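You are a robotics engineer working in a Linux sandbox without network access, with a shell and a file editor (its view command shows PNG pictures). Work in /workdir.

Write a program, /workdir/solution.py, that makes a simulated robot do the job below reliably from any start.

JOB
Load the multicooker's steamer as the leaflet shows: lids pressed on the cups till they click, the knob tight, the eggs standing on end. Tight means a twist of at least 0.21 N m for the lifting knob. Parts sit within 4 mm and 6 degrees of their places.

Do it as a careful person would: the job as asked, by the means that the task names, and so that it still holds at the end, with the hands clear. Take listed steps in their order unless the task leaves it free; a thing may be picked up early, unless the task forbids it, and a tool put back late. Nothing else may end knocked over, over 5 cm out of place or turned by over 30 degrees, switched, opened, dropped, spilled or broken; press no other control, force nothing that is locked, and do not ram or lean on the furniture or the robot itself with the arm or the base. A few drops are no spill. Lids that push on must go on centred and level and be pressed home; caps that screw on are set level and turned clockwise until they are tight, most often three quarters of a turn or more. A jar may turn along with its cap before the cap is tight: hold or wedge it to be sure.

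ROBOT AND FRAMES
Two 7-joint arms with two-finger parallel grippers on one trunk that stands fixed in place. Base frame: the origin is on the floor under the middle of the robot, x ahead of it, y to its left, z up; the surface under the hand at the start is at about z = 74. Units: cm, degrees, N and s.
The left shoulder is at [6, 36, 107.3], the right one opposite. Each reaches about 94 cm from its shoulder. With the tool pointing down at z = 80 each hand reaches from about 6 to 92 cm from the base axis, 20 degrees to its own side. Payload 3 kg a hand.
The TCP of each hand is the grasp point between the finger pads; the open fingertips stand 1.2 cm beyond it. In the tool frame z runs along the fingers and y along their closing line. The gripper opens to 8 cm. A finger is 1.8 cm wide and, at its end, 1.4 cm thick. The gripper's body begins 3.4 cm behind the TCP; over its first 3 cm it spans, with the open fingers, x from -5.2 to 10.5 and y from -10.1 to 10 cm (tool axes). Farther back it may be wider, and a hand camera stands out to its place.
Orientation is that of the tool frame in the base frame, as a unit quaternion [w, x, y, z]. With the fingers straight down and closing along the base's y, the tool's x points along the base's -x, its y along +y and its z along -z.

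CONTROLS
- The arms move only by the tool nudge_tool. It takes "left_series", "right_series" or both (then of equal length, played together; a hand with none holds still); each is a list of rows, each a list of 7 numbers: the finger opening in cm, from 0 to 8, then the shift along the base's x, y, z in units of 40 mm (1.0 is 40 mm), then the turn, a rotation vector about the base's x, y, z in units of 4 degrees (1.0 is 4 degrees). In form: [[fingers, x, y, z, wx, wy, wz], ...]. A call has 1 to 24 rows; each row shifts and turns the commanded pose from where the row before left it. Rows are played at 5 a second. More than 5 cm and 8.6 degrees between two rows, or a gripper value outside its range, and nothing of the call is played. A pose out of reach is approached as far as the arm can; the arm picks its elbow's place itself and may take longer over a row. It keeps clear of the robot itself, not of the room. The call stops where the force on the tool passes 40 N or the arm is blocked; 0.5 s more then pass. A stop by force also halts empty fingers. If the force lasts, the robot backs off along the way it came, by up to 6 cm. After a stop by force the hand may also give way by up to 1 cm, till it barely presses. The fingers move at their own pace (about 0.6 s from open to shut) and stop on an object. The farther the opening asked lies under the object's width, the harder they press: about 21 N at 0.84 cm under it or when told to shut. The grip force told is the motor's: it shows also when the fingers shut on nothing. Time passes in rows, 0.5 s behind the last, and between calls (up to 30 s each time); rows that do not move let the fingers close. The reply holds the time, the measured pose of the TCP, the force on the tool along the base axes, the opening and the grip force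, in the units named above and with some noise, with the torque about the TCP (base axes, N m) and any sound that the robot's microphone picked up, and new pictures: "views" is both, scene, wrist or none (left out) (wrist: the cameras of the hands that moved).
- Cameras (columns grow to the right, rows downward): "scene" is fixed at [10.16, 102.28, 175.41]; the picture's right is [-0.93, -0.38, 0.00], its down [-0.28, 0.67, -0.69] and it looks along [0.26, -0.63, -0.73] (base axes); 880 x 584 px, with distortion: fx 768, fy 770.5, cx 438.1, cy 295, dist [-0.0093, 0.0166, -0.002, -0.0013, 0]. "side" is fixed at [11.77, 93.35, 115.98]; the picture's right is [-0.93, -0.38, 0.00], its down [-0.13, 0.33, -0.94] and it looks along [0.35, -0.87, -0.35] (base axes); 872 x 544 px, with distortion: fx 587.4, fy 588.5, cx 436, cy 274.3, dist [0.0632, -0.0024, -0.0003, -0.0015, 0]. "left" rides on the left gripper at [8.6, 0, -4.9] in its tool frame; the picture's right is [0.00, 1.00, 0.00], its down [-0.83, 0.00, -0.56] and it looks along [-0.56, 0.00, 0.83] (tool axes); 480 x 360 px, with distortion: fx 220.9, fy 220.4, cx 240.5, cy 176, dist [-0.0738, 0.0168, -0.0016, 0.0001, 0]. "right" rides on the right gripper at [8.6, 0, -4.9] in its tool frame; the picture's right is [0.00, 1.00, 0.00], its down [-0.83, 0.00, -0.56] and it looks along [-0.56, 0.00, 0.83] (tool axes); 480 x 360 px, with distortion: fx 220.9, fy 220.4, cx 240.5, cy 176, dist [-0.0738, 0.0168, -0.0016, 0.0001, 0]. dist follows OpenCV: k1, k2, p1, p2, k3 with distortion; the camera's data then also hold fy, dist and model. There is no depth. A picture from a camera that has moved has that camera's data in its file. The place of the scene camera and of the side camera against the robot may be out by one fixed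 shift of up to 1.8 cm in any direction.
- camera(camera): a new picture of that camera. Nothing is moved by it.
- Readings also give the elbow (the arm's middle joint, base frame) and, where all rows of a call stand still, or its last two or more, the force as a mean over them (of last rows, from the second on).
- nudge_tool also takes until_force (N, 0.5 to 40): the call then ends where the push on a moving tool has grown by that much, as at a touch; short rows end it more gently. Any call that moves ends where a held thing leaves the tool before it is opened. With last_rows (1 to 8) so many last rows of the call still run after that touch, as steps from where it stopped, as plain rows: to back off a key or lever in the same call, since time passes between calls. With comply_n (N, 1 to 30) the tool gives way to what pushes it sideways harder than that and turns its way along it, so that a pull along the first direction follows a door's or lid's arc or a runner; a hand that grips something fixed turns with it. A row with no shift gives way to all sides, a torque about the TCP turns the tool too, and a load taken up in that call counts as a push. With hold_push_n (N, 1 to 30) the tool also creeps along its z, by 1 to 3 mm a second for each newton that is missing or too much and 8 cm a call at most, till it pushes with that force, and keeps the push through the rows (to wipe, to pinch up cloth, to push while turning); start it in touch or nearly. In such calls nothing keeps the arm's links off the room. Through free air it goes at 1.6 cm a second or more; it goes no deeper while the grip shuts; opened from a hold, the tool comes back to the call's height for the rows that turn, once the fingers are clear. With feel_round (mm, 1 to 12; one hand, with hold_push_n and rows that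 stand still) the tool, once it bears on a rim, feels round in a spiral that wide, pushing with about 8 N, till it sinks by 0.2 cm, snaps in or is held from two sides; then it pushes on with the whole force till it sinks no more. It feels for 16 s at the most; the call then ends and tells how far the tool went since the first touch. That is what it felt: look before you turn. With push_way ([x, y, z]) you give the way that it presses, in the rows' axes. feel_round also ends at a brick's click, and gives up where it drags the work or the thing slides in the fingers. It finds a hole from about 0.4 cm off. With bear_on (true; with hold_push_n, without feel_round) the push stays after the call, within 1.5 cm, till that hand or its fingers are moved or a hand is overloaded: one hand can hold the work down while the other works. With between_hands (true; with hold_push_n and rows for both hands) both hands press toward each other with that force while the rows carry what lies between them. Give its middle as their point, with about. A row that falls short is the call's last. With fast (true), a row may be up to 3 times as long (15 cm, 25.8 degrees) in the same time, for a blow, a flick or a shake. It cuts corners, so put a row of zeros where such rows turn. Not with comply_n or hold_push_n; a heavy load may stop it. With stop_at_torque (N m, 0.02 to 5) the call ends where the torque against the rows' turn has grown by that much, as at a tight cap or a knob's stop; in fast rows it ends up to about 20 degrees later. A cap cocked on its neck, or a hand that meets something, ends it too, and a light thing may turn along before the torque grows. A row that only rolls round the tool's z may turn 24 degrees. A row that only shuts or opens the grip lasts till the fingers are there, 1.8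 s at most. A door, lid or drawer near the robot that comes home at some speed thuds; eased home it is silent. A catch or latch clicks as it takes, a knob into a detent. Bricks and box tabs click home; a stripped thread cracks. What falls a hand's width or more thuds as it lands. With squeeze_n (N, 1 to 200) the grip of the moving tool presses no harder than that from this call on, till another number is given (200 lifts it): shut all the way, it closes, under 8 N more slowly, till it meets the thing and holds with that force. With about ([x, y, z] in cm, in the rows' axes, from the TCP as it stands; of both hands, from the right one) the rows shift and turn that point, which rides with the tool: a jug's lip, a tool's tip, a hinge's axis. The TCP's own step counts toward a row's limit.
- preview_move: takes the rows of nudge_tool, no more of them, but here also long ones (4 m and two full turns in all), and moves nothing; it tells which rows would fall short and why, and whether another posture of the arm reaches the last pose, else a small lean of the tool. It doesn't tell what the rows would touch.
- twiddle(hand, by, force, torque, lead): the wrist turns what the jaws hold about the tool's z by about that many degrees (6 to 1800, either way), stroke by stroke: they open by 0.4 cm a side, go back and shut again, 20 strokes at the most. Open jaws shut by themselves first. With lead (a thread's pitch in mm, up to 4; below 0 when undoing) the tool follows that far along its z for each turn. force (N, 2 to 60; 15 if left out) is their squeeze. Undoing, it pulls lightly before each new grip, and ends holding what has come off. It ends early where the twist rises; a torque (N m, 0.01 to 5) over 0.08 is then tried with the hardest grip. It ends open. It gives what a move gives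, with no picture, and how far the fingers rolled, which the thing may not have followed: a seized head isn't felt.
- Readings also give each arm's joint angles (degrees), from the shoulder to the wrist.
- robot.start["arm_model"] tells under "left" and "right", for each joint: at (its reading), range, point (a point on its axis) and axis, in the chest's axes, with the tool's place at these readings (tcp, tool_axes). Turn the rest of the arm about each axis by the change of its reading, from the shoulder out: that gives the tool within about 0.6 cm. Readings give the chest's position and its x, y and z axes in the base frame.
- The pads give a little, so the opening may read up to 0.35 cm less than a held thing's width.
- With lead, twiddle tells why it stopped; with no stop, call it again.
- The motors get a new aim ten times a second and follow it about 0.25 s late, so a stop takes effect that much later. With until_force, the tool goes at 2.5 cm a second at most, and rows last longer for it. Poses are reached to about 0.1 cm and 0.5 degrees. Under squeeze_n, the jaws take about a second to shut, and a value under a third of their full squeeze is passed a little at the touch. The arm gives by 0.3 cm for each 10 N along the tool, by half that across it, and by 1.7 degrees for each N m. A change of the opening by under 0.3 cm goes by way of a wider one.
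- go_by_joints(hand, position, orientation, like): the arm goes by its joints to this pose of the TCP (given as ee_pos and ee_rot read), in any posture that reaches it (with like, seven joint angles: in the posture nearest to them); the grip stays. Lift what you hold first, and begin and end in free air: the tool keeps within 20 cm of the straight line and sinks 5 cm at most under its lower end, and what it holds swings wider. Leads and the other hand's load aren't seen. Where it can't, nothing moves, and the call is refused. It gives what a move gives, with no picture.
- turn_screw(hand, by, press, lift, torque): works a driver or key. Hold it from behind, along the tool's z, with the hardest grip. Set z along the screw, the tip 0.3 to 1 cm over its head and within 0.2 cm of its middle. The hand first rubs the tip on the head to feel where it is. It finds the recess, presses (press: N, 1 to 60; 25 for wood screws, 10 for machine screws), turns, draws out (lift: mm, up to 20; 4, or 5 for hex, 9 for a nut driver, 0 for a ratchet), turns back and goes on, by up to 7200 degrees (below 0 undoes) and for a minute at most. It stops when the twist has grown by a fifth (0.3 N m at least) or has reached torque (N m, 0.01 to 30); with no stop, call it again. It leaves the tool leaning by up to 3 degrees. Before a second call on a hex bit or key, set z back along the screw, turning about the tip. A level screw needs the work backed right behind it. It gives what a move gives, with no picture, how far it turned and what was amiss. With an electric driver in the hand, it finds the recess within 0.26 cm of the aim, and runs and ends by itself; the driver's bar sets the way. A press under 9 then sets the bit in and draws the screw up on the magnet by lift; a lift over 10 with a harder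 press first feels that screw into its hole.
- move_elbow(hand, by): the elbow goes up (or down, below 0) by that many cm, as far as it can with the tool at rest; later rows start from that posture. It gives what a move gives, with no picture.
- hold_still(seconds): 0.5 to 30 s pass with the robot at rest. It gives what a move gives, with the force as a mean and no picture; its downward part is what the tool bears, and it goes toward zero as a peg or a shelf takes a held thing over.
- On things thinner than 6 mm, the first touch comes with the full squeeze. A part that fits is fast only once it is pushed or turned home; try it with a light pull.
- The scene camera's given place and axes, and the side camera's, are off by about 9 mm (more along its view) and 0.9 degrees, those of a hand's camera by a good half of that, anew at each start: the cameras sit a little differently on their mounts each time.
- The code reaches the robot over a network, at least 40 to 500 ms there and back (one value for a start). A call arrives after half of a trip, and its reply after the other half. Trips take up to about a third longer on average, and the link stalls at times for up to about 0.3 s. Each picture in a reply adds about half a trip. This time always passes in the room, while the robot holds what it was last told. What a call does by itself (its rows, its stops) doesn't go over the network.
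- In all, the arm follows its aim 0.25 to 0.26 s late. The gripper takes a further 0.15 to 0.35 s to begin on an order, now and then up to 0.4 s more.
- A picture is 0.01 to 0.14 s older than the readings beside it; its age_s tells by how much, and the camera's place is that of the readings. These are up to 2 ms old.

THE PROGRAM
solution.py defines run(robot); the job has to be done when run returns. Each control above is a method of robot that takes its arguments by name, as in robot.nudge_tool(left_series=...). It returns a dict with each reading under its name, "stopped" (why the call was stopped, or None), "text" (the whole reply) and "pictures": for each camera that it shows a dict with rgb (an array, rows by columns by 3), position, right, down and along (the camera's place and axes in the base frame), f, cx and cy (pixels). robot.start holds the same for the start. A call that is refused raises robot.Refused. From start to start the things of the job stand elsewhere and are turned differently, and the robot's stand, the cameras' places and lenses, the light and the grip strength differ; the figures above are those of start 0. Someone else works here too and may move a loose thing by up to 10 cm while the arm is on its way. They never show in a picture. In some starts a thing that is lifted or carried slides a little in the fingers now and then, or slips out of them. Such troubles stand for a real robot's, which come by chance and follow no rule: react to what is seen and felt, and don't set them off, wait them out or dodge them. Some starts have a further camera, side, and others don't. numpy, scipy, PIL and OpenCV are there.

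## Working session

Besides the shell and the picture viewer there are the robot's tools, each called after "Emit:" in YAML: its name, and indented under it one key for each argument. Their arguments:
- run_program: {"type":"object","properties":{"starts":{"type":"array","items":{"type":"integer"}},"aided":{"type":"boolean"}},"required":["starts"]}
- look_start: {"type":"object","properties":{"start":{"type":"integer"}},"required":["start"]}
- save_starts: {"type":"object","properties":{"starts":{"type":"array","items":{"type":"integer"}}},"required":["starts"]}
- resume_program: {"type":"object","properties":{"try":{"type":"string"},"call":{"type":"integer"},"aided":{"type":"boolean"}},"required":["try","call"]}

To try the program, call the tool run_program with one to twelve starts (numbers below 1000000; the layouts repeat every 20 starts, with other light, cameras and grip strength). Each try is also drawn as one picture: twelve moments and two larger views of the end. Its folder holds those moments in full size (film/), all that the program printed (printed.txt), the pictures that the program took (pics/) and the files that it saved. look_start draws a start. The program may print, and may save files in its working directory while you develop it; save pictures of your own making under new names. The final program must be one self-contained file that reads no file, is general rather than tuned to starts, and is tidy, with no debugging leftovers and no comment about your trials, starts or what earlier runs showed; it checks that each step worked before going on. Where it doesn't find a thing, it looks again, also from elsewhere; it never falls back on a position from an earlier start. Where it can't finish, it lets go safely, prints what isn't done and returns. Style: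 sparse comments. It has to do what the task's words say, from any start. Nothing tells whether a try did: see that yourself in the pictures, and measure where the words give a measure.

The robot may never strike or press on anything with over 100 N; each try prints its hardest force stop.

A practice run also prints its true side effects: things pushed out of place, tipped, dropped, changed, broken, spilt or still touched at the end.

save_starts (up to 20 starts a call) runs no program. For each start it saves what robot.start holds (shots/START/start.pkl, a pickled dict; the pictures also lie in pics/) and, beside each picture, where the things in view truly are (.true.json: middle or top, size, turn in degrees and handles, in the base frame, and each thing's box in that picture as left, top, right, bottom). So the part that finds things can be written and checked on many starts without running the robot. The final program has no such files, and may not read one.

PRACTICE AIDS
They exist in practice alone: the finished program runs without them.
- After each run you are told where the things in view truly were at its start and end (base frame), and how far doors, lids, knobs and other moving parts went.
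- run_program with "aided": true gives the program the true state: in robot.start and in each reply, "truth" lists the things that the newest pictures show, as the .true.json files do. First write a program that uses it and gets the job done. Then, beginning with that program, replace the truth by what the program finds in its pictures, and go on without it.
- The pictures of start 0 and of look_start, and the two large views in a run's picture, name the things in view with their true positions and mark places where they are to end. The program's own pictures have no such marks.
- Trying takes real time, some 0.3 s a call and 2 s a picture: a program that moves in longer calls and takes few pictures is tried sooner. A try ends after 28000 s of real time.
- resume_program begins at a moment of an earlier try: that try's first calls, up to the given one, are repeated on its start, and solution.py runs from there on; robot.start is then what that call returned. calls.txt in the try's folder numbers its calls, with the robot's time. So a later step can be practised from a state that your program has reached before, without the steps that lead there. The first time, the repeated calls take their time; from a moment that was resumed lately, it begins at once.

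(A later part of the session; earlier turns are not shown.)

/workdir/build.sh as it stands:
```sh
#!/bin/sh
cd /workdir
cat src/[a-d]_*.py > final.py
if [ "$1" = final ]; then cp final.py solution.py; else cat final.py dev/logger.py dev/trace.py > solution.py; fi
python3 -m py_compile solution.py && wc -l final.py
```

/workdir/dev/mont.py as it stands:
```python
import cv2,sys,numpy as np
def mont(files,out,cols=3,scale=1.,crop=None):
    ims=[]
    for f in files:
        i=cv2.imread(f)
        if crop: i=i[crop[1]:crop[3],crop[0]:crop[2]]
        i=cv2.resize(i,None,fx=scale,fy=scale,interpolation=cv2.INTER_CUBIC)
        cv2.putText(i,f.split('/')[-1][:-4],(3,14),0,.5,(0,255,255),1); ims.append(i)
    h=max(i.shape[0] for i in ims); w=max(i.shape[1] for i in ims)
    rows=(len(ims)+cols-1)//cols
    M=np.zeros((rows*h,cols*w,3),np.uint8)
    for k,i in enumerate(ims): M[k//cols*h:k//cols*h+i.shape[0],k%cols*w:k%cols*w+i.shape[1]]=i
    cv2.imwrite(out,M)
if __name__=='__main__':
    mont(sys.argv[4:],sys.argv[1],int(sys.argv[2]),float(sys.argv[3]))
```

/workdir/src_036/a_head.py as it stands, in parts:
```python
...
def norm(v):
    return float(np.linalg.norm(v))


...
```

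View /workdir/view/m036.png

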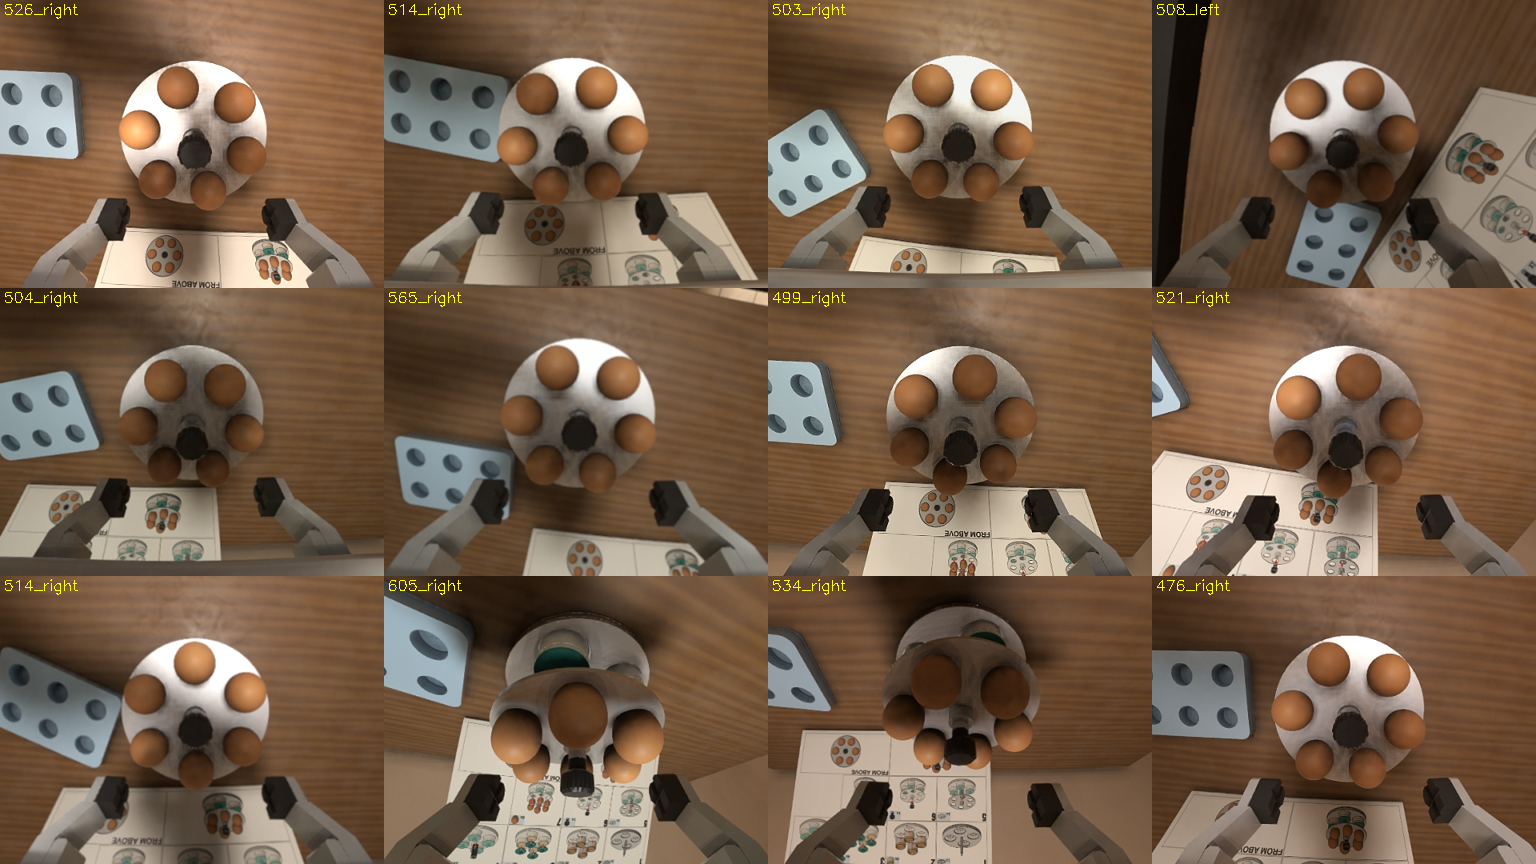

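```bash
cd /workdir; cat runs/036_start160/printed.txt | cut -c1-300; cat runs/036_start160/pics/526_right.json | head -c 600; echo; cat > /tmp/m.py <<'E'
import numpy as np
D={
160:((49.8,4.0,-41),[(55.3,4.3),(49.5,9.6),(44.2,3.7),(50.1,-1.5)],(49.8,4.1,-101),[(51.0,10.1),(45.2,8.1),(44.0,2.0),(55.7,6.1),(54.5,0.0),(48.6,-2.0)]),
161:((57.0,6.1,-85),[(61.3,2.4),(52.7,9.6),(53.4,1.8),(60.6,10.3)],(57.0,6.1,95),[(51.4,8.7),(56.4,12.3),(57.6,-0.1),(62.6,3.5),(62.0,9.7),(52.0,2.5)]),
162:((49.5,6.0,-90),[(45.5,9.9),(45.5,2.2),(53.4,9.9),(53.4,2.1)],(49.4,6.0,30),[(49.4,12.2),(44.1,9.1),(49.4,-0.2),(54.8,9.1),(54.8,2.9),(44.1,2.9)]),
163:((47.0,11.1,89),[(50.8,7.0),(42.9,7.2),(51.0,15.0),(43.1,15.1)],(47.0,11.1,148),[(52.4,14.1),(47.1,17.3),(52.2,7.9),(41.5,8.2),(46.8,4.9),(41.7,14.4)]),
164:((62.6,9.8,-155),[(60.6,4.6),(64.6,15.1),(67.8,8.0),(57.3,11.8)],(62.6,9.8,25),[(68.2,12.4),(57.5,13.4),(62.1,3.6),(63.1,16.0),(67.7,6.3),(57.0,7.2)]),
165:((41.5,2.4,-91),[(45.3,-1.6),(37.5,-1.5),(45.5,6.2),(37.6,6.4)],(41.5,2.4,28),[(41.6,8.6),(46.7,-0.9),(41.3,-3.8),(46.9,5.3),(36.2,5.6),(36.0,-0.6)]),
166:((60.2,15.6,-129),[(60.7,10.1),(59.5,21.2),(65.7,16.2),(54.5,15.0)],(60.2,15.7,-9),[(64.1,20.5),(66.3,14.7),(56.3,10.8),(57.9,21.4),(54.0,16.6),(62.4,9.9)]),
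167:((57.5,18.2,174),[(53.2,14.7),(53.9,22.6),(61.0,13.8),(61.8,21.7)],(57.5,18.2,-125),[(55.0,23.8),(63.7,17.6),(54.0,13.1),(61.1,23.2),(51.3,18.7),(60.1,12.5)]),
168:((54.7,2.7,0),[(58.6,-1.3),(50.6,-1.3),(50.7,6.7),(58.7,6.6)],(54.7,2.7,180),[(57.8,8.1),(51.6,8.1),(57.8,-2.7),(48.5,2.7),(60.9,2.7),(51.6,-2.6)]),
169:((54.9,0.0,78),[(59.6,3.0),(50.2,-3.2),(58.0,-4.8),(51.8,4.6)],(54.9,-0.1,78),[(60.8,1.9),(50.3,4.1),(53.6,-6.1),(56.2,6.0),(59.5,-4.2),(49.0,-2.0)]),
170:((70.9,12.7,17),[(73.4,17.6),(65.9,15.4),(75.8,10.1),(68.3,7.8)],(70.9,12.7,77),[(76.8,14.6),(72.2,18.8),(69.5,6.7),(75.4,8.5),(66.3,16.9),(64.9,10.9)]),
171:((52.0,5.5,142),[(52.7,0.0),(46.4,4.8),(57.5,6.2),(51.4,11.0)],(52.0,5.5,-38),[(52.8,11.6),(47.1,9.3),(51.2,-0.6),(57.7,7.9),(56.9,1.7),(46.3,3.2)])}
def ring(c,r,a): a=np.radians(a); return np.array(c[:2])+r*np.c_[np.cos(a),np.sin(a)]
for s,(b,c,r,e) in D.items():
    S=ring(b,5.6,b[2]+45+90*np.arange(4)); H=ring(r,6.2,r[2]+60*np.arange(6))
    dc=np.linalg.norm(np.array(c)[:,None]-S,axis=2); de=np.linalg.norm(np.array(e)[:,None]-H,axis=2)
    print(s,'cups max %.2f'%dc.min(1).max(),len(set(dc.argmin(1))),'eggs max %.2f'%de.min(1).max(),len(set(de.argmin(1))))
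E
python3 /tmp/m.py; for s in 160 163 164; do ls runs/036_start$s/pics/*.png | sed -n 18,30p | xargs -n1 basename | tr '\n' ' '; echo; done
```

```text
Trying again: the fingers met something over the cup.
The steamer is loaded.
{"position": [44.99, 3.88, 103.47], "right": [-0.0477, 0.9989, 0.0049], "down": [0.9692, 0.0451, 0.2421], "along": [0.2416, 0.0163, -0.9702], "f": 220.9, "cx": 240.5, "cy": 176.0, "fy": 220.4, "dist": [-0.0738, 0.0168, -0.0016, 0.0001, 0], "model": "radial", "age_s": 0.051}
160 cups max 0.13 4 eggs max 0.10 6
161 cups max 0.10 4 eggs max 0.09 6
162 cups max 0.16 4 eggs max 0.07 6
163 cups max 0.12 4 eggs max 0.12 6
164 cups max 0.13 4 eggs max 0.06 6
165 cups max 0.09 4 eggs max 0.12 6
166 cups max 0.13 4 eggs max 0.12 6
167 cups max 0.09 4 eggs max 0.12 6
168 cups max 0.15 4 eggs max 0.07 6
169 cups max 0.15 4 eggs max 0.08 6
170 cups max 0.14 4 eggs max 0.11 6
171 cups max 0.10 4 eggs max 0.09 6
034_right.png 037_right.png 041_right.png 045_right.png 049_right.png 053_right.png 062_right.png 074_right.png 080_left.png 084_left.png 091_left.png 100_left.png 106_left.png 
036_right.png 040_right.png 044_right.png 048_right.png 055_left.png 059_left.png 064_left.png 072_left.png 080_right.png 083_right.png 090_right.png 098_right.png 103_right.png 
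035_right.png 039_right.png 042_right.png 046_right.png 053_left.png 057_left.png 064_left.png 071_left.png 076_left.png 079_left.png 086_left.png 093_left.png 096_left.png 
```

```bash
cd /workdir; cat src/b_vision.py
```

```text
# ---------------------------------------------------------------- the parts

SEATS = polar(5.6, 45 + 90 * np.arange(4), .4)
DOTS = (SEATS[:, None] + np.vstack([[0, 0, 0], polar(1.4, 45 * np.arange(8))])).reshape(-1, 3)
HOLES = polar(6.2, 60 * np.arange(6))
EGG_RADII, EGG_MIDDLE, EGG_TAPER = np.array([2.18, 2.18, 2.84]), np.array([0, 0, 2.84]), .105
SYMMETRY = {'base': 90, 'rack': 60}

# Stacked cylinders (radius, from, to), measured from the foot.
SOLIDS = {
    'base': [(9.2, 0, 1.6), (.65, 1.6, 10.2), (.25, 10.2, 11.4)],
    'cup': [(2.65, 0, 4.2)],
    'lid': [(2.33, 0, .5), (2.75, .5, .8), (.8, .8, 2.3)],
    'sleeve': [(1.25, 0, 6.8)],
    'rack': [(9., 0, .4), (1.4, .4, 2.)],
    'knob': [(.87, 0, 2.8), (1.55, 2.8, 4.1), (1.3, 4.1, 4.4)],
    'egg': [(1.2, 0, 5.68), (1.6, .5, 5.35), (1.95, 1.1, 4.9), (2.19, 1.9, 4.3)],
    'cell': [(3.4, 0, 2.1)],
}
# Circular edges (x, y, z, radius, face); face is 1 on a top, -1 on a bottom, 0 on a wall.
RINGS = {
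    'base': [(0, 0, 1.6, 9.2, 1)] + [(x, y, 1.6, 2.75, 1) for x, y, _ in SEATS],
    'cup': [(0, 0, 4.18, 2.65, 1), (0, 0, 4.16, 2.34, 1), (0, 0, 3.44, 2.64, 0), (0, 0, .29, 2.62, -1)],
    'lid': [(0, 0, .78, 2.75, 1), (0, 0, .5, 2.75, -1), (0, 0, 2.3, .76, 1)],
    'sleeve': [(0, 0, 6.8, 1.25, 1), (0, 0, 6.8, .85, 1), (0, 0, 0, 1.25, -1)],
    'rack': [(0, 0, .4, 9., 1), (0, 0, 2., 1.42, 1)] + [(x, y, .4, 1.78, 1) for x, y, _ in HOLES],
    'knob': [(0, 0, 4.4, 1.3, 1), (0, 0, 2.85, 1.56, -1), (0, 0, 1.15, .78, 0), (0, 0, 0, .87, -1)],
}
SIDES = {
    'base': [(.65, 1.6, 10.2)],
    'cup': [(2.62, .5, 4.2)],
    'lid': [(.82, .9, 2.2)],
    'sleeve': [(1.25, 0, 6.8)],
    'rack': [],
    'knob': [(.8, 1.1, 2.3), (1.55, 2.85, 4.1)],
}
# Redness and blueness against the table's, and their spread.
TINTS = {
    'base': (-.16, .17, .1), 'rack': (-.16, .17, .1), 'knob': (-.16, .17, .1), 'sleeve': (-.14, .15, .1),
    'cup': (.11, -.29, .11), 'lid': (-.8, .13, .3), 'egg': (.11, -.13, .07),
    'tray': (-.3, .27, .07), 'leaflet': (-.16, .15, .08),
}
# Where that colour shows: a circle's radius and height.
SWATCHES = {'base': (8.8, 1.6), 'rack': (3.2, .4), 'cup': (.8, 3.7), 'lid': (1.9, .8), 'sleeve': (.5, 3.4),
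            'knob': (.7, 3.4), 'egg': (1., 2.85)}


def egg_shell(directions):
    """Maps the unit sphere to an egg that stands on its pointed end."""
    return directions * EGG_RADII * (1 + directions[:, 2:] * [EGG_TAPER, EGG_TAPER, 0]) + EGG_MIDDLE


class Thing:
    def __init__(self, kind, p, R=np.eye(3), load=()):
        self.kind, self.p, self.R, self.load = kind, np.array(p, float), R, list(load)
        self.score = 0.

    def world(self, local):
        return self.p + np.asarray(local, float) @ self.R.T

    def local(self, points):
        return (points - self.p) @ self.R

    def carrying(self, other):
        """Takes a thing from this one's frame to the robot's."""
        return Thing(other.kind, self.world(other.p), self.R @ other.R)

    def relative(self, other):
        return Thing(other.kind, self.local(other.p), self.R.T @ other.R)

    def parts(self):
        return [Thing(self.kind, self.p, self.R)] + [self.carrying(thing) for thing in self.load]

    @property
    def height(self):
        return max(top for _, _, top in SOLIDS[self.kind])

    @property
    def radius(self):
        return max(r for r, _, _ in SOLIDS[self.kind])

    @property
    def middle(self):
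        return self.world(UP * self.height / 2)

    @property
    def bottom(self):
        return self.middle[2] - norm(self.R[2] * EGG_RADII) if self.kind == 'egg' else self.skin()[:, 2].min()

    @property
    def tilt(self):
        return float(np.degrees(np.arccos(np.clip(self.R[2, 2], -1, 1))))

    def moved(self, shift, rotation=(0, 0, 0)):
        Q = turn(rotation)
        return Thing(self.kind, self.middle + shift + Q @ (self.p - self.middle), Q @ self.R, self.load)

    def swatch(self):
        radius, z = SWATCHES[self.kind]
        return self.world(polar(radius, np.arange(0, 360, 45), z))

    def own_edges(self, eye, spacing):
        e = self.local(eye)
        if self.kind == 'egg':
            e = (e - EGG_MIDDLE) / EGG_RADII
            a = unit(np.cross(e, [.31, .95, .03]))
            b = unit(np.cross(e, a))
            c = polar(1, np.linspace(0, 360, int(15 / spacing), endpoint=False))
            P = self.world(egg_shell(e / (e @ e) + np.sqrt(max(1 - 1 / (e @ e), 0)) * (c[:, :1] * a + c[:, 1:2] * b)))
            return P, unit(np.roll(P, 1, 0) - np.roll(P, -1, 0))
        P, T = [], []
        for x, y, z, r, face in RINGS[self.kind]:
            out = polar(1, np.linspace(0, 360, max(6, int(6.3 * r / spacing)), endpoint=False))
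            out = out[(out @ (e - [x, y, z]) > r) | (face * (e[2] - z) > 0)]
            P.append(out * r + [x, y, z])
            T.append(np.cross(UP, out))
        for r, low, high in SIDES[self.kind]:
            if norm(e[:2]) > 1.5 * r:
                z = np.arange(low + spacing / 2, high, spacing)
                for sign in (-1, 1):
                    P.append(polar(r, bearing(e) + sign * np.degrees(np.arccos(r / norm(e[:2]))), z))
                    T.append(np.tile(UP, (len(z), 1)))
        return self.world(np.vstack(P)), np.vstack(T) @ self.R.T

    def outline(self, eye, spacing, others=()):
        """Points and tangents of the edges in sight from eye."""
        parts, found = self.parts(), []
        for part in parts:
            P, T = part.own_edges(eye, spacing)
            seen = np.ones(len(P), bool) if part.kind == 'egg' else ~part.hides(P, eye, -.15)
            for other in parts + list(others):
                if other is not part:
                    seen &= ~other.hides(P, eye, -.02)
            found.append((P[seen], T[seen]))
        return tuple(np.vstack(a) for a in zip(*found))

    def hidden(self, eye, others):
        """The share of its edges that the others hide."""
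        return 1 - len(self.outline(eye, .5, others)[0]) / len(self.outline(eye, .5)[0])

    def hides(self, points, eye, margin):
        a = self.local(points)
        d = self.local(eye) - a
        dd, ad = (d[:, :2] ** 2).sum(1) + 1e-9, (a[:, :2] * d[:, :2]).sum(1)
        hidden = np.zeros(len(a), bool)
        for r, low, high in SOLIDS[self.kind]:
            root = np.sqrt(np.maximum(ad ** 2 - dd * ((a[:, :2] ** 2).sum(1) - (r + margin) ** 2), 0))
            slab = (np.array([[low - margin], [high + margin]]) - a[:, 2]) / (d[:, 2] + 1e-9)
            enter = np.maximum(np.maximum((-ad - root) / dd, slab.min(0)), 0)
            hidden |= np.minimum(np.minimum((-ad + root) / dd, slab.max(0)), 1) > enter + 1e-6
        return hidden

    def columns(self):
        """Upright cylinders (x, y, radius, top) that cover the thing."""
        lean, found = np.sin(np.radians(self.tilt)), []
        for r, low, high in SOLIDS[self.kind]:
            for z in np.linspace(high, low, 1 + int(2 * (high - low) * lean)):
                x, y, level = self.world(UP * z)
                found.append((x, y, max(r, .7), level + r * lean))
        return np.array(found)

    def skin(self):
        return self.world(np.vstack([polar(r, np.linspace(0, 360, 8 + int(5 * r)), z)
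                                     for r, low, high in SOLIDS[self.kind] for z in (low, high)]))


# ---------------------------------------------------------------- seeing

CAMERA_AT = np.array([8.6, 0, -4.86])
CAMERA_AXES = Rotation.from_matrix([[0, -.8263, -.5632], [1, 0, 0], [0, -.5632, .8263]]).as_matrix()


def grid(xs, ys, zs):
    return np.stack(np.meshgrid(xs, ys, zs, indexing='ij'), -1).reshape(-1, 3).astype(float)


def sample(image, uv):
    flat = np.ascontiguousarray(uv, np.float32).reshape(len(uv), -1, 2)
    return cv2.remap(image, flat, None, cv2.INTER_LINEAR).reshape(uv.shape[:-1] + image.shape[2:])


class View:
    """A wrist picture. mount: the camera's shift and turn on its holder; wood: the table's colour in it."""

    def __init__(self, reply, side, mount, wood):
        picture = reply['pictures'][side]
        self.reply, self.side, self.wood, self.likenesses = reply, side, wood, {}
        self.focal = np.float32([picture['f'], picture.get('fy', picture['f'])])
        self.centre = np.float32([picture['cx'], picture['cy']])
        self.dist = [float(k) for k in picture.get('dist', np.zeros(5))]
        axes = Rotation.from_matrix(np.array([picture[k] for k in ('right', 'down', 'along')]).T).as_matrix()
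        self.tool = Thing('tool', reply[side + '_ee_pos'], axes @ CAMERA_AXES.T)
        self.eye, self.R = self.tool.world(CAMERA_AT) + axes @ mount[:3], axes @ turn(mount[3:])

    def project(self, points):
        q = (points - self.eye.astype(points.dtype)) @ self.R.astype(points.dtype)
        depth = np.maximum(q[..., 2], .4 * np.hypot(q[..., 0], q[..., 1]) + .01)
        x, y = q[..., 0] / depth, q[..., 1] / depth
        k1, k2, p1, p2, k3 = self.dist
        rr = x * x + y * y
        gain = 1 + rr * (k1 + rr * (k2 + rr * k3)) + 2 * (p1 * y + p2 * x)
        return np.stack([x * gain + p2 * rr, y * gain + p1 * rr], -1) * self.focal + self.centre

    def pixel(self, point):
        return norm(point - self.eye) / float(self.focal[0])

    @cached_property
    def rgb(self):
        return self.reply['pictures'][self.side]['rgb'].astype(np.float32)

    @cached_property
    def clear(self):
        """1 where neither the border nor a finger is in the way."""
        mask = np.zeros(self.rgb.shape[:2], np.float32)
        mask[3:-8, 3:-3] = 1
        half = self.reply[self.side + '_finger_gap'] / 2
        for sign in (-1, 1):
            cuts = [grid((-x, x), (sign * (half + inner), sign * (half + outer)), [z]) for x, inner, outer, z in
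                    ((1, -.1, 1.5, 1.25), (1.1, -.1, 1.7, -.7), (1.2, .6, 2.8, -2.4), (1.3, .2, 2.9, -3.6))]
            for a, b in zip(cuts, cuts[1:]):
                uv = self.project(self.tool.world(np.vstack([a, b])))
                cv2.fillConvexPoly(mask, cv2.convexHull(uv.round().astype(np.int32)), 0)
        return mask

    @cached_property
    def colour(self):
        """Log brightness, redness and blueness."""
        light = np.log(cv2.GaussianBlur(self.rgb, (0, 0), .7) + 6).mean(2)
        r, g, b = np.log(cv2.GaussianBlur(self.rgb, (0, 0), 1) + 25).transpose(2, 0, 1)
        return np.dstack([light, r - g, b - g])

    def colours_at(self, points):
        uv = self.project(points)
        return sample(self.colour, uv)[sample(self.clear, uv) > .99]

    @cached_property
    def edges(self):
        """Edge direction as a doubled angle, scaled by how distinct the edge is, and the clear mask."""
        image = self.colour * np.float32([1, 2, 2])
        gx, gy = (cv2.Sobel(image, -1, a, 1 - a, scale=1 / 8) for a in (1, 0))
        power = (gx * gx + gy * gy).sum(2) + .05 ** 2
        field = np.dstack([(gx * gx - gy * gy).sum(2) / power, 2 * (gx * gy).sum(2) / power, np.ones_like(power)])
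        return field * self.clear[..., None]

    def likeness(self, kind):
        """How much each pixel has the kind's colour, and the clear mask."""
        if kind not in self.likenesses:
            light, red, blue = (self.colour - self.wood).transpose(2, 0, 1)
            u, v, spread = TINTS[kind]
            like = np.exp(-.5 * ((red - u) ** 2 + (blue - v) ** 2) / spread ** 2)
            if kind in ('sleeve', 'knob'):
                like = np.maximum(like * np.clip(1.5 - 3 * light, 0, 1), np.clip(-1 - 2 * light, 0, 1))
            if kind == 'leaflet':
                like *= np.clip(.5 + 2 * light, 0, 1)
            self.likenesses[kind] = np.dstack([like * self.clear, self.clear]).astype(np.float32)
        return self.likenesses[kind]

    def contour(self, thing, others=(), spacing=None):
        """The thing's edge points in sight, with their pixels and the edge normals there."""
        P, T = thing.outline(self.eye, spacing or max(2.5 * self.pixel(thing.middle), thing.radius / 25), others)
        uv = self.project(P)
        return P, uv, unit(self.project(P + .01 * T) - uv)[:, ::-1] * [1, -1]


def doubled(n):
    return np.stack([n[:, 0] ** 2 - n[:, 1] ** 2, 2 * n[:, 0] * n[:, 1]], -1)


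def tint(kind, views, points):
    """How much the points of each row have the kind's colour."""
    total = sum(sample(view.likeness(kind), view.project(points)).mean(1) for view in views)
    return total[:, 0] / np.maximum(total[:, 1], .3)


def agreement(thing, views, others=()):
    """How well the pictures show the thing's edges: near 0 for nothing, near 1 for all."""
    total, count, whole = 0, 0, max(len(view.contour(thing)[0]) for view in views)
    for view in views:
        P, uv, n = view.contour(thing, others)
        if len(P):
            e = sample(view.edges, uv)
            total, count = total + (e[:, :2] * doubled(n)).sum(), count + e[:, 2].sum()
    return float(total / max(count + .1 * whole, .5 * whole, 1))


def scan(template, views, centre, span, count):
    """The best places for a thing of this height and attitude within span of centre."""
    low, high, side, z = centre[:2] - span, centre[:2] + span, 24, template.middle[2]
    step = 1.8 * min(view.pixel(np.r_[centre[:2], z]) for view in views)
    step = min(step, .32)
    xs, ys = (a + step * np.arange(side * int((b - a) / step / side + 1)) for a, b in zip(low, high))
    score = np.zeros((len(xs), len(ys)))
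    offsets = grid(*[(np.arange(side) - (side - 1) / 2) * step] * 2, [0]).astype(np.float32)
    fields = [cv2.GaussianBlur(view.edges, (0, 0), .8) for view in views]
    for i in range(0, len(xs), side):
        for j in range(0, len(ys), side):
            here = template.moved(np.array([xs[i:i + side].mean(), ys[j:j + side].mean(), z]) - template.middle)
            colour = tint(here.kind, views, offsets[:, None] + here.swatch().astype(np.float32))
            likely = np.nonzero(colour > .25)[0]
            if not len(likely):
                continue
            total, seen = np.zeros((2, side * side))
            for view, field in zip(views, fields):
                if sample(view.clear, view.project(here.middle + offsets[::25])).any() or here.radius > 5:
                    P, _, n = view.contour(here, spacing=.2 + here.radius / 7)
                    e = sample(field, view.project(offsets[likely, None] + P.astype(np.float32)))
                    total[likely] += (e[..., :2] * doubled(n)).sum(2).mean(1)
                    seen[likely] += e[..., 2].mean(1)
            block = total / np.maximum(seen + .3, 1) * np.minimum(2 * colour, 1)
            score[i:i + side, j:j + side] = block.reshape(side, side)
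    score *= np.outer(xs < high[0] + 1, ys < high[1] + 1)
    i, j = np.nonzero((score == ndimage.maximum_filter(score, int(2.5 / step) | 1)) & (score > .08))
    best = np.argsort(-score[i, j])[:count]
    return [template.moved(np.array([xs[i[k]], ys[j[k]], z]) - template.middle) for k in best]


def edge_offsets(view, uv, n, reach):
    """For each pixel the distance along n to the most likely edge, and a weight."""
    t = np.arange(-reach - 2, reach + 2.01, .25)
    path = uv[:, None] + t[None, :, None] * n[:, None]
    along = n[:, None, ::-1] * [1, -1]
    profile = sum(sample(view.rgb, path + k * along) for k in (-1, 0, 1)) / 3
    slope = np.linalg.norm(ndimage.gaussian_filter1d(profile, 2.4, axis=1, order=1), axis=2) * 4
    contrast = slope / (ndimage.gaussian_filter1d(profile.mean(2), 4, axis=1) + 10)
    peak = np.zeros(slope.shape, bool)
    peak[:, 1:-1] = (slope[:, 1:-1] > slope[:, :-2]) & (slope[:, 1:-1] >= slope[:, 2:])
    strength = contrast ** 2 / (contrast ** 2 + .12 ** 2)
    merit = peak * (np.abs(t) <= reach) * strength * np.exp(-.5 * (t / reach) ** 2)
    rows, k = np.arange(len(uv)), merit.argmax(1).clip(1, len(t) - 2)
    a, b, c = (slope[rows, k + d] for d in (-1, 0, 1))
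    offset = t[k] + .125 * np.clip((c - a) / np.maximum(2 * b - a - c, 1e-6), -1, 1)
    return offset, (merit[rows, k] > 0) * strength[rows, k] * (sample(view.clear, path[:, 8:-8:4]).min(1) > .99)


def fit(thing, views, slack, others=(), frame=np.eye(3), reaches=(3, 2, 1.5, 1.5)):
    """Lays the thing's edges on the pictures'. slack: how far it may be off, along and about frame's axes."""
    slack, x, now = np.array(slack, float), np.zeros(6), thing
    for reach in reaches:
        rows, misses, weights = [np.zeros((0, 6))], [[]], [[]]
        for view in views:
            P, uv, n = view.contour(now, others)
            if len(P):
                offset, weight = edge_offsets(view, uv, n, reach)
                pull = np.stack([((view.project(P + .01 * axis) - uv) * n).sum(1) / .01 for axis in frame.T], 1)
                rows.append(np.c_[pull, np.radians(np.cross((P - now.middle) @ frame, pull))] * slack)
                misses.append(offset)
                weights.append(weight / 4)
        J, miss, weight = np.vstack(rows), np.concatenate(misses), np.concatenate(weights)
        step = np.zeros(6)
        for width in np.geomspace(reach, .6, 6):
            w = weight / (1 + ((miss - J @ step) / width) ** 2)
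            step = np.linalg.solve(J.T @ (J * w[:, None]) + np.eye(6), J.T @ (miss * w) - x)
        x += step
        now = thing.moved(frame @ (x * slack)[:3], frame @ (x * slack)[3:])
    now.score = agreement(now, views, others)
    return now


def best_of(things, views, others=()):
    return max(things, key=lambda thing: agreement(thing, views, others))


def flat_map(kind, views, z):
    """The kind's colour on a level plane, one cell a centimetre from x = 10, y = -80."""
    points = grid(np.arange(10, 121), np.arange(-80, 81), [z])
    return tint(kind, views, points[:, None]).reshape(111, 161).astype(np.float32)


def find_patch(image, yaws, inside, outside):
    """Place and yaw at which a flat map is high on the points inside and low on those outside."""
    best = (.15, None, None)
    for yaw in yaws:
        kernel = np.zeros((61, 61), np.float32)
        for points, sign in ((inside, 1), (outside, -1)):
            i, j, _ = ((points @ spin(yaw).T).round().astype(int) + 30).T
            np.add.at(kernel, (i, j), sign / len(points))
        score = cv2.filter2D(image, -1, kernel, borderType=cv2.BORDER_CONSTANT)
        i, j = np.unravel_index(score.argmax(), score.shape)
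        if score[i, j] > best[0]:
            best = (score[i, j], np.array([i + 10., j - 80., 0]), yaw)
    return best[1:]


def find_tray(views, table):
    area = grid(np.arange(-12.25, 12.3, .5), np.arange(-8.75, 8.8, .5), [0])
    within = (np.abs(area[:, :2]) < [10.3, 6.9]).all(1)
    p, yaw = find_patch(flat_map('tray', views, table + 2), range(0, 180, 3), area[within], area[~within])
    return None if p is None else Thing('tray', p + UP * table, spin(yaw))


def find_leaflet(views, table):
    area = grid(np.arange(-2.75, 3, .5), np.arange(-23.75, 24, .5), [0])
    within = (area[:, 0] >= 0) & (np.abs(area[:, 1]) < 21)
    behind = flat_map('leaflet', views, table + .7) * (np.arange(10, 121) > 45)[:, None]
    p, yaw = find_patch(behind, range(-60, 61, 2), area[within], area[~within])
    return None if p is None else Thing('leaflet', p + UP * table, spin(yaw))


def dark_dots(view, size):
    light = view.colour[..., 0]
    blob = cv2.GaussianBlur(light, (0, 0), 1.2 * size) - cv2.GaussianBlur(light, (0, 0), .55 * size)
    y, x = np.nonzero((blob == ndimage.maximum_filter(blob, 5)) & (blob > .07) & (view.clear > 0))

    def top(a, b, c):
        return (c - a) / (2 * np.maximum(2 * b - a - c, 1e-6))
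    return np.c_[x + top(blob[y, x - 1], blob[y, x], blob[y, x + 1]),
                 y + top(blob[y - 1, x], blob[y, x], blob[y + 1, x])]


def pair_dots(expected, seen, search, tolerance):
    offsets = seen[None] - expected[:, None]
    shifts = np.vstack([[0, 0], offsets[np.linalg.norm(offsets, axis=2) < search]])
    apart = max((np.linalg.norm(offsets - shift, axis=2) for shift in shifts),
                key=lambda d: np.clip(1 - (d.min(1) / tolerance) ** 2, 0, 1).sum())
    near = apart.min(1) < tolerance
    return near, seen[apart.argmin(1)[near]]


def calibrate(views, base, base_slack):
    """The camera's mounting error and the base's pose, from the drain holes. Also tells whether they fit."""
    def unpack(x):
        return [View(v.reply, v.side, x[:6], v.wood) for v in views], base.moved(x[6:9], UP * x[9])

    def misses(x):
        cameras, at = unpack(x)
        return np.concatenate([(camera.project(at.world(DOTS[near])) - seen).ravel()
                               for camera, (near, seen) in zip(cameras, pairs)] + [.2 * x / slack])

    slack, x = np.r_[[.5] * 3, [.6] * 3, np.array([1, 1, 1, 3]) * base_slack], np.zeros(10)
    dots = [np.vstack([[-99, -99], dark_dots(view, .28 / view.pixel(base.p))]) for view in views]
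    for search, tolerance in ((28, 3.5), (12, 2.5), (0, 1.5), (0, 1)):
        cameras, at = unpack(x)
        pairs = [pair_dots(c.project(at.world(DOTS)), d, search, tolerance) for c, d in zip(cameras, dots)]
        x = least_squares(misses, x, loss='cauchy', f_scale=tolerance / 3).x
    good = np.median([near.sum() for near, _ in pairs]) >= 16 and np.median(np.abs(misses(x))) < .25
    return x[:6], unpack(x)[1], good


def hexagon_agreement(base, views):
    """How well the post shows a hexagon with a corner on the base's x axis."""
    corners = polar(.69, 60 * np.arange(7), 10.1)
    along = np.repeat(np.diff(corners, axis=0), 5, 0)
    P = base.world(np.repeat(corners[:6], 5, 0) + along * np.tile(np.linspace(.15, .85, 5), 6)[:, None])
    total = 0
    for view in views:
        uv = view.project(P)
        n = unit(view.project(P + .01 * along @ base.R.T) - uv)[:, ::-1] * [1, -1]
        total += (sample(view.edges, uv)[:, :2] * doubled(n)).sum(1).mean()
    return total
```

```bash
cd /workdir; f=""; for s in 160 163 164; do f="$f $(ls runs/036_start$s/pics/*.png | sed -n 22,25p)"; done; python3 dev/mont.py view/m036b.png 4 0.75 $f
```

```text
(no output)
```

View /workdir/view/m036b.png

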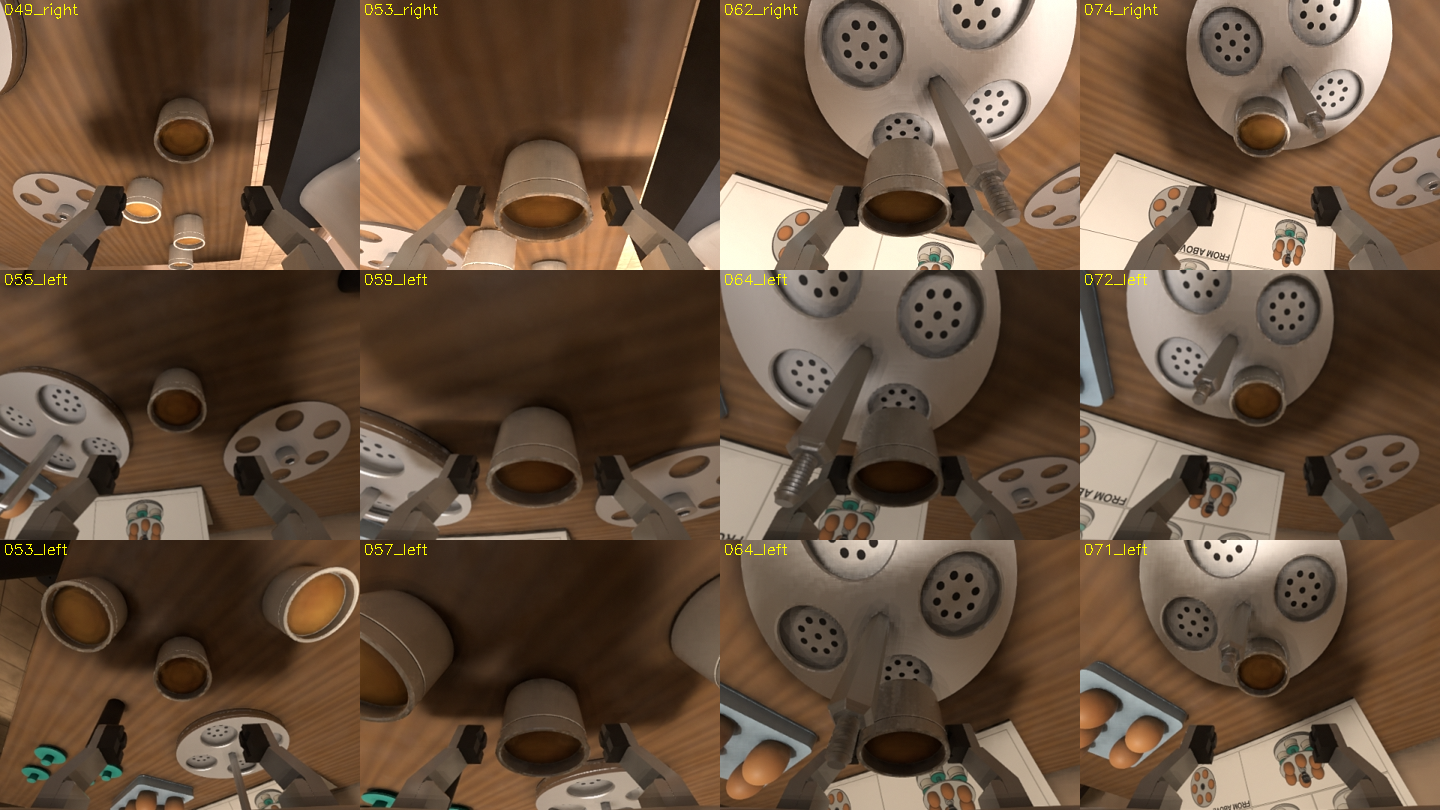

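```bash
cd /workdir; f=""; for s in 160 163 164; do f="$f $(ls runs/036_start$s/pics/*.png | sed -n 26,39p)"; done; python3 dev/mont.py view/m036c.png 7 0.45 $f
```

```text
(no output)
```

View /workdir/view/m036c.png

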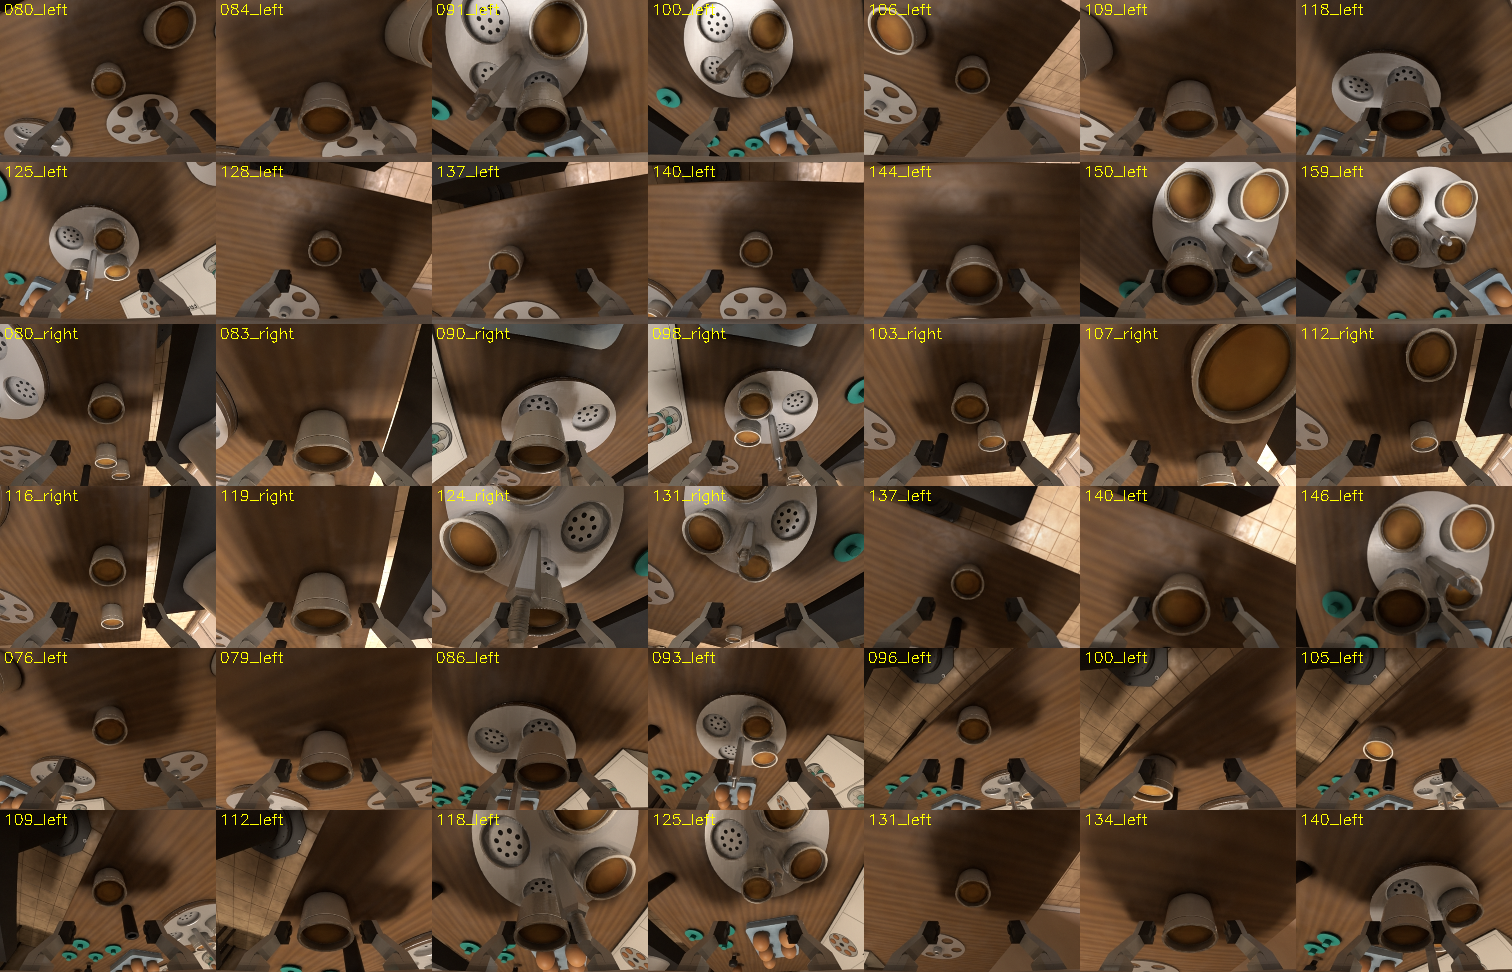

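```bash
cd /workdir; grep -n "truth" final.py | wc -l; cat dev/logger.py; ./build.sh
```

```text
0


import pickle as _pickle, traceback as _tb
class _Log:
    Refused = None
    def __init__(s, robot):
        s._r = robot; s.log = []; s.start = robot.start; s.Refused = robot.Refused
        s._keep('start', {}, robot.start)
    def _keep(s, name, kw, o):
        o = dict(o); o.pop('arm_model', None)
        o['pictures'] = {k: dict(v, rgb=None, png=cv2.imencode('.png', np.ascontiguousarray(v['rgb']))[1].tobytes()) for k, v in (o.get('pictures') or {}).items()}
        s.log.append((name, kw, o, globals().get('_TAG', [''])[0]))
    def __getattr__(s, name):
        f = getattr(s._r, name)
        def g(**kw):
            o = f(**kw); s._keep(name, kw, o); return o
        return g
_TAG = ['']
_run = run
def run(robot):
    r = _Log(robot)
    try:
        _run(r)
    except Exception:
        print(_tb.format_exc())
    finally:
        _pickle.dump(r.log, open('log.pkl', 'wb'))
1697 final.py
```

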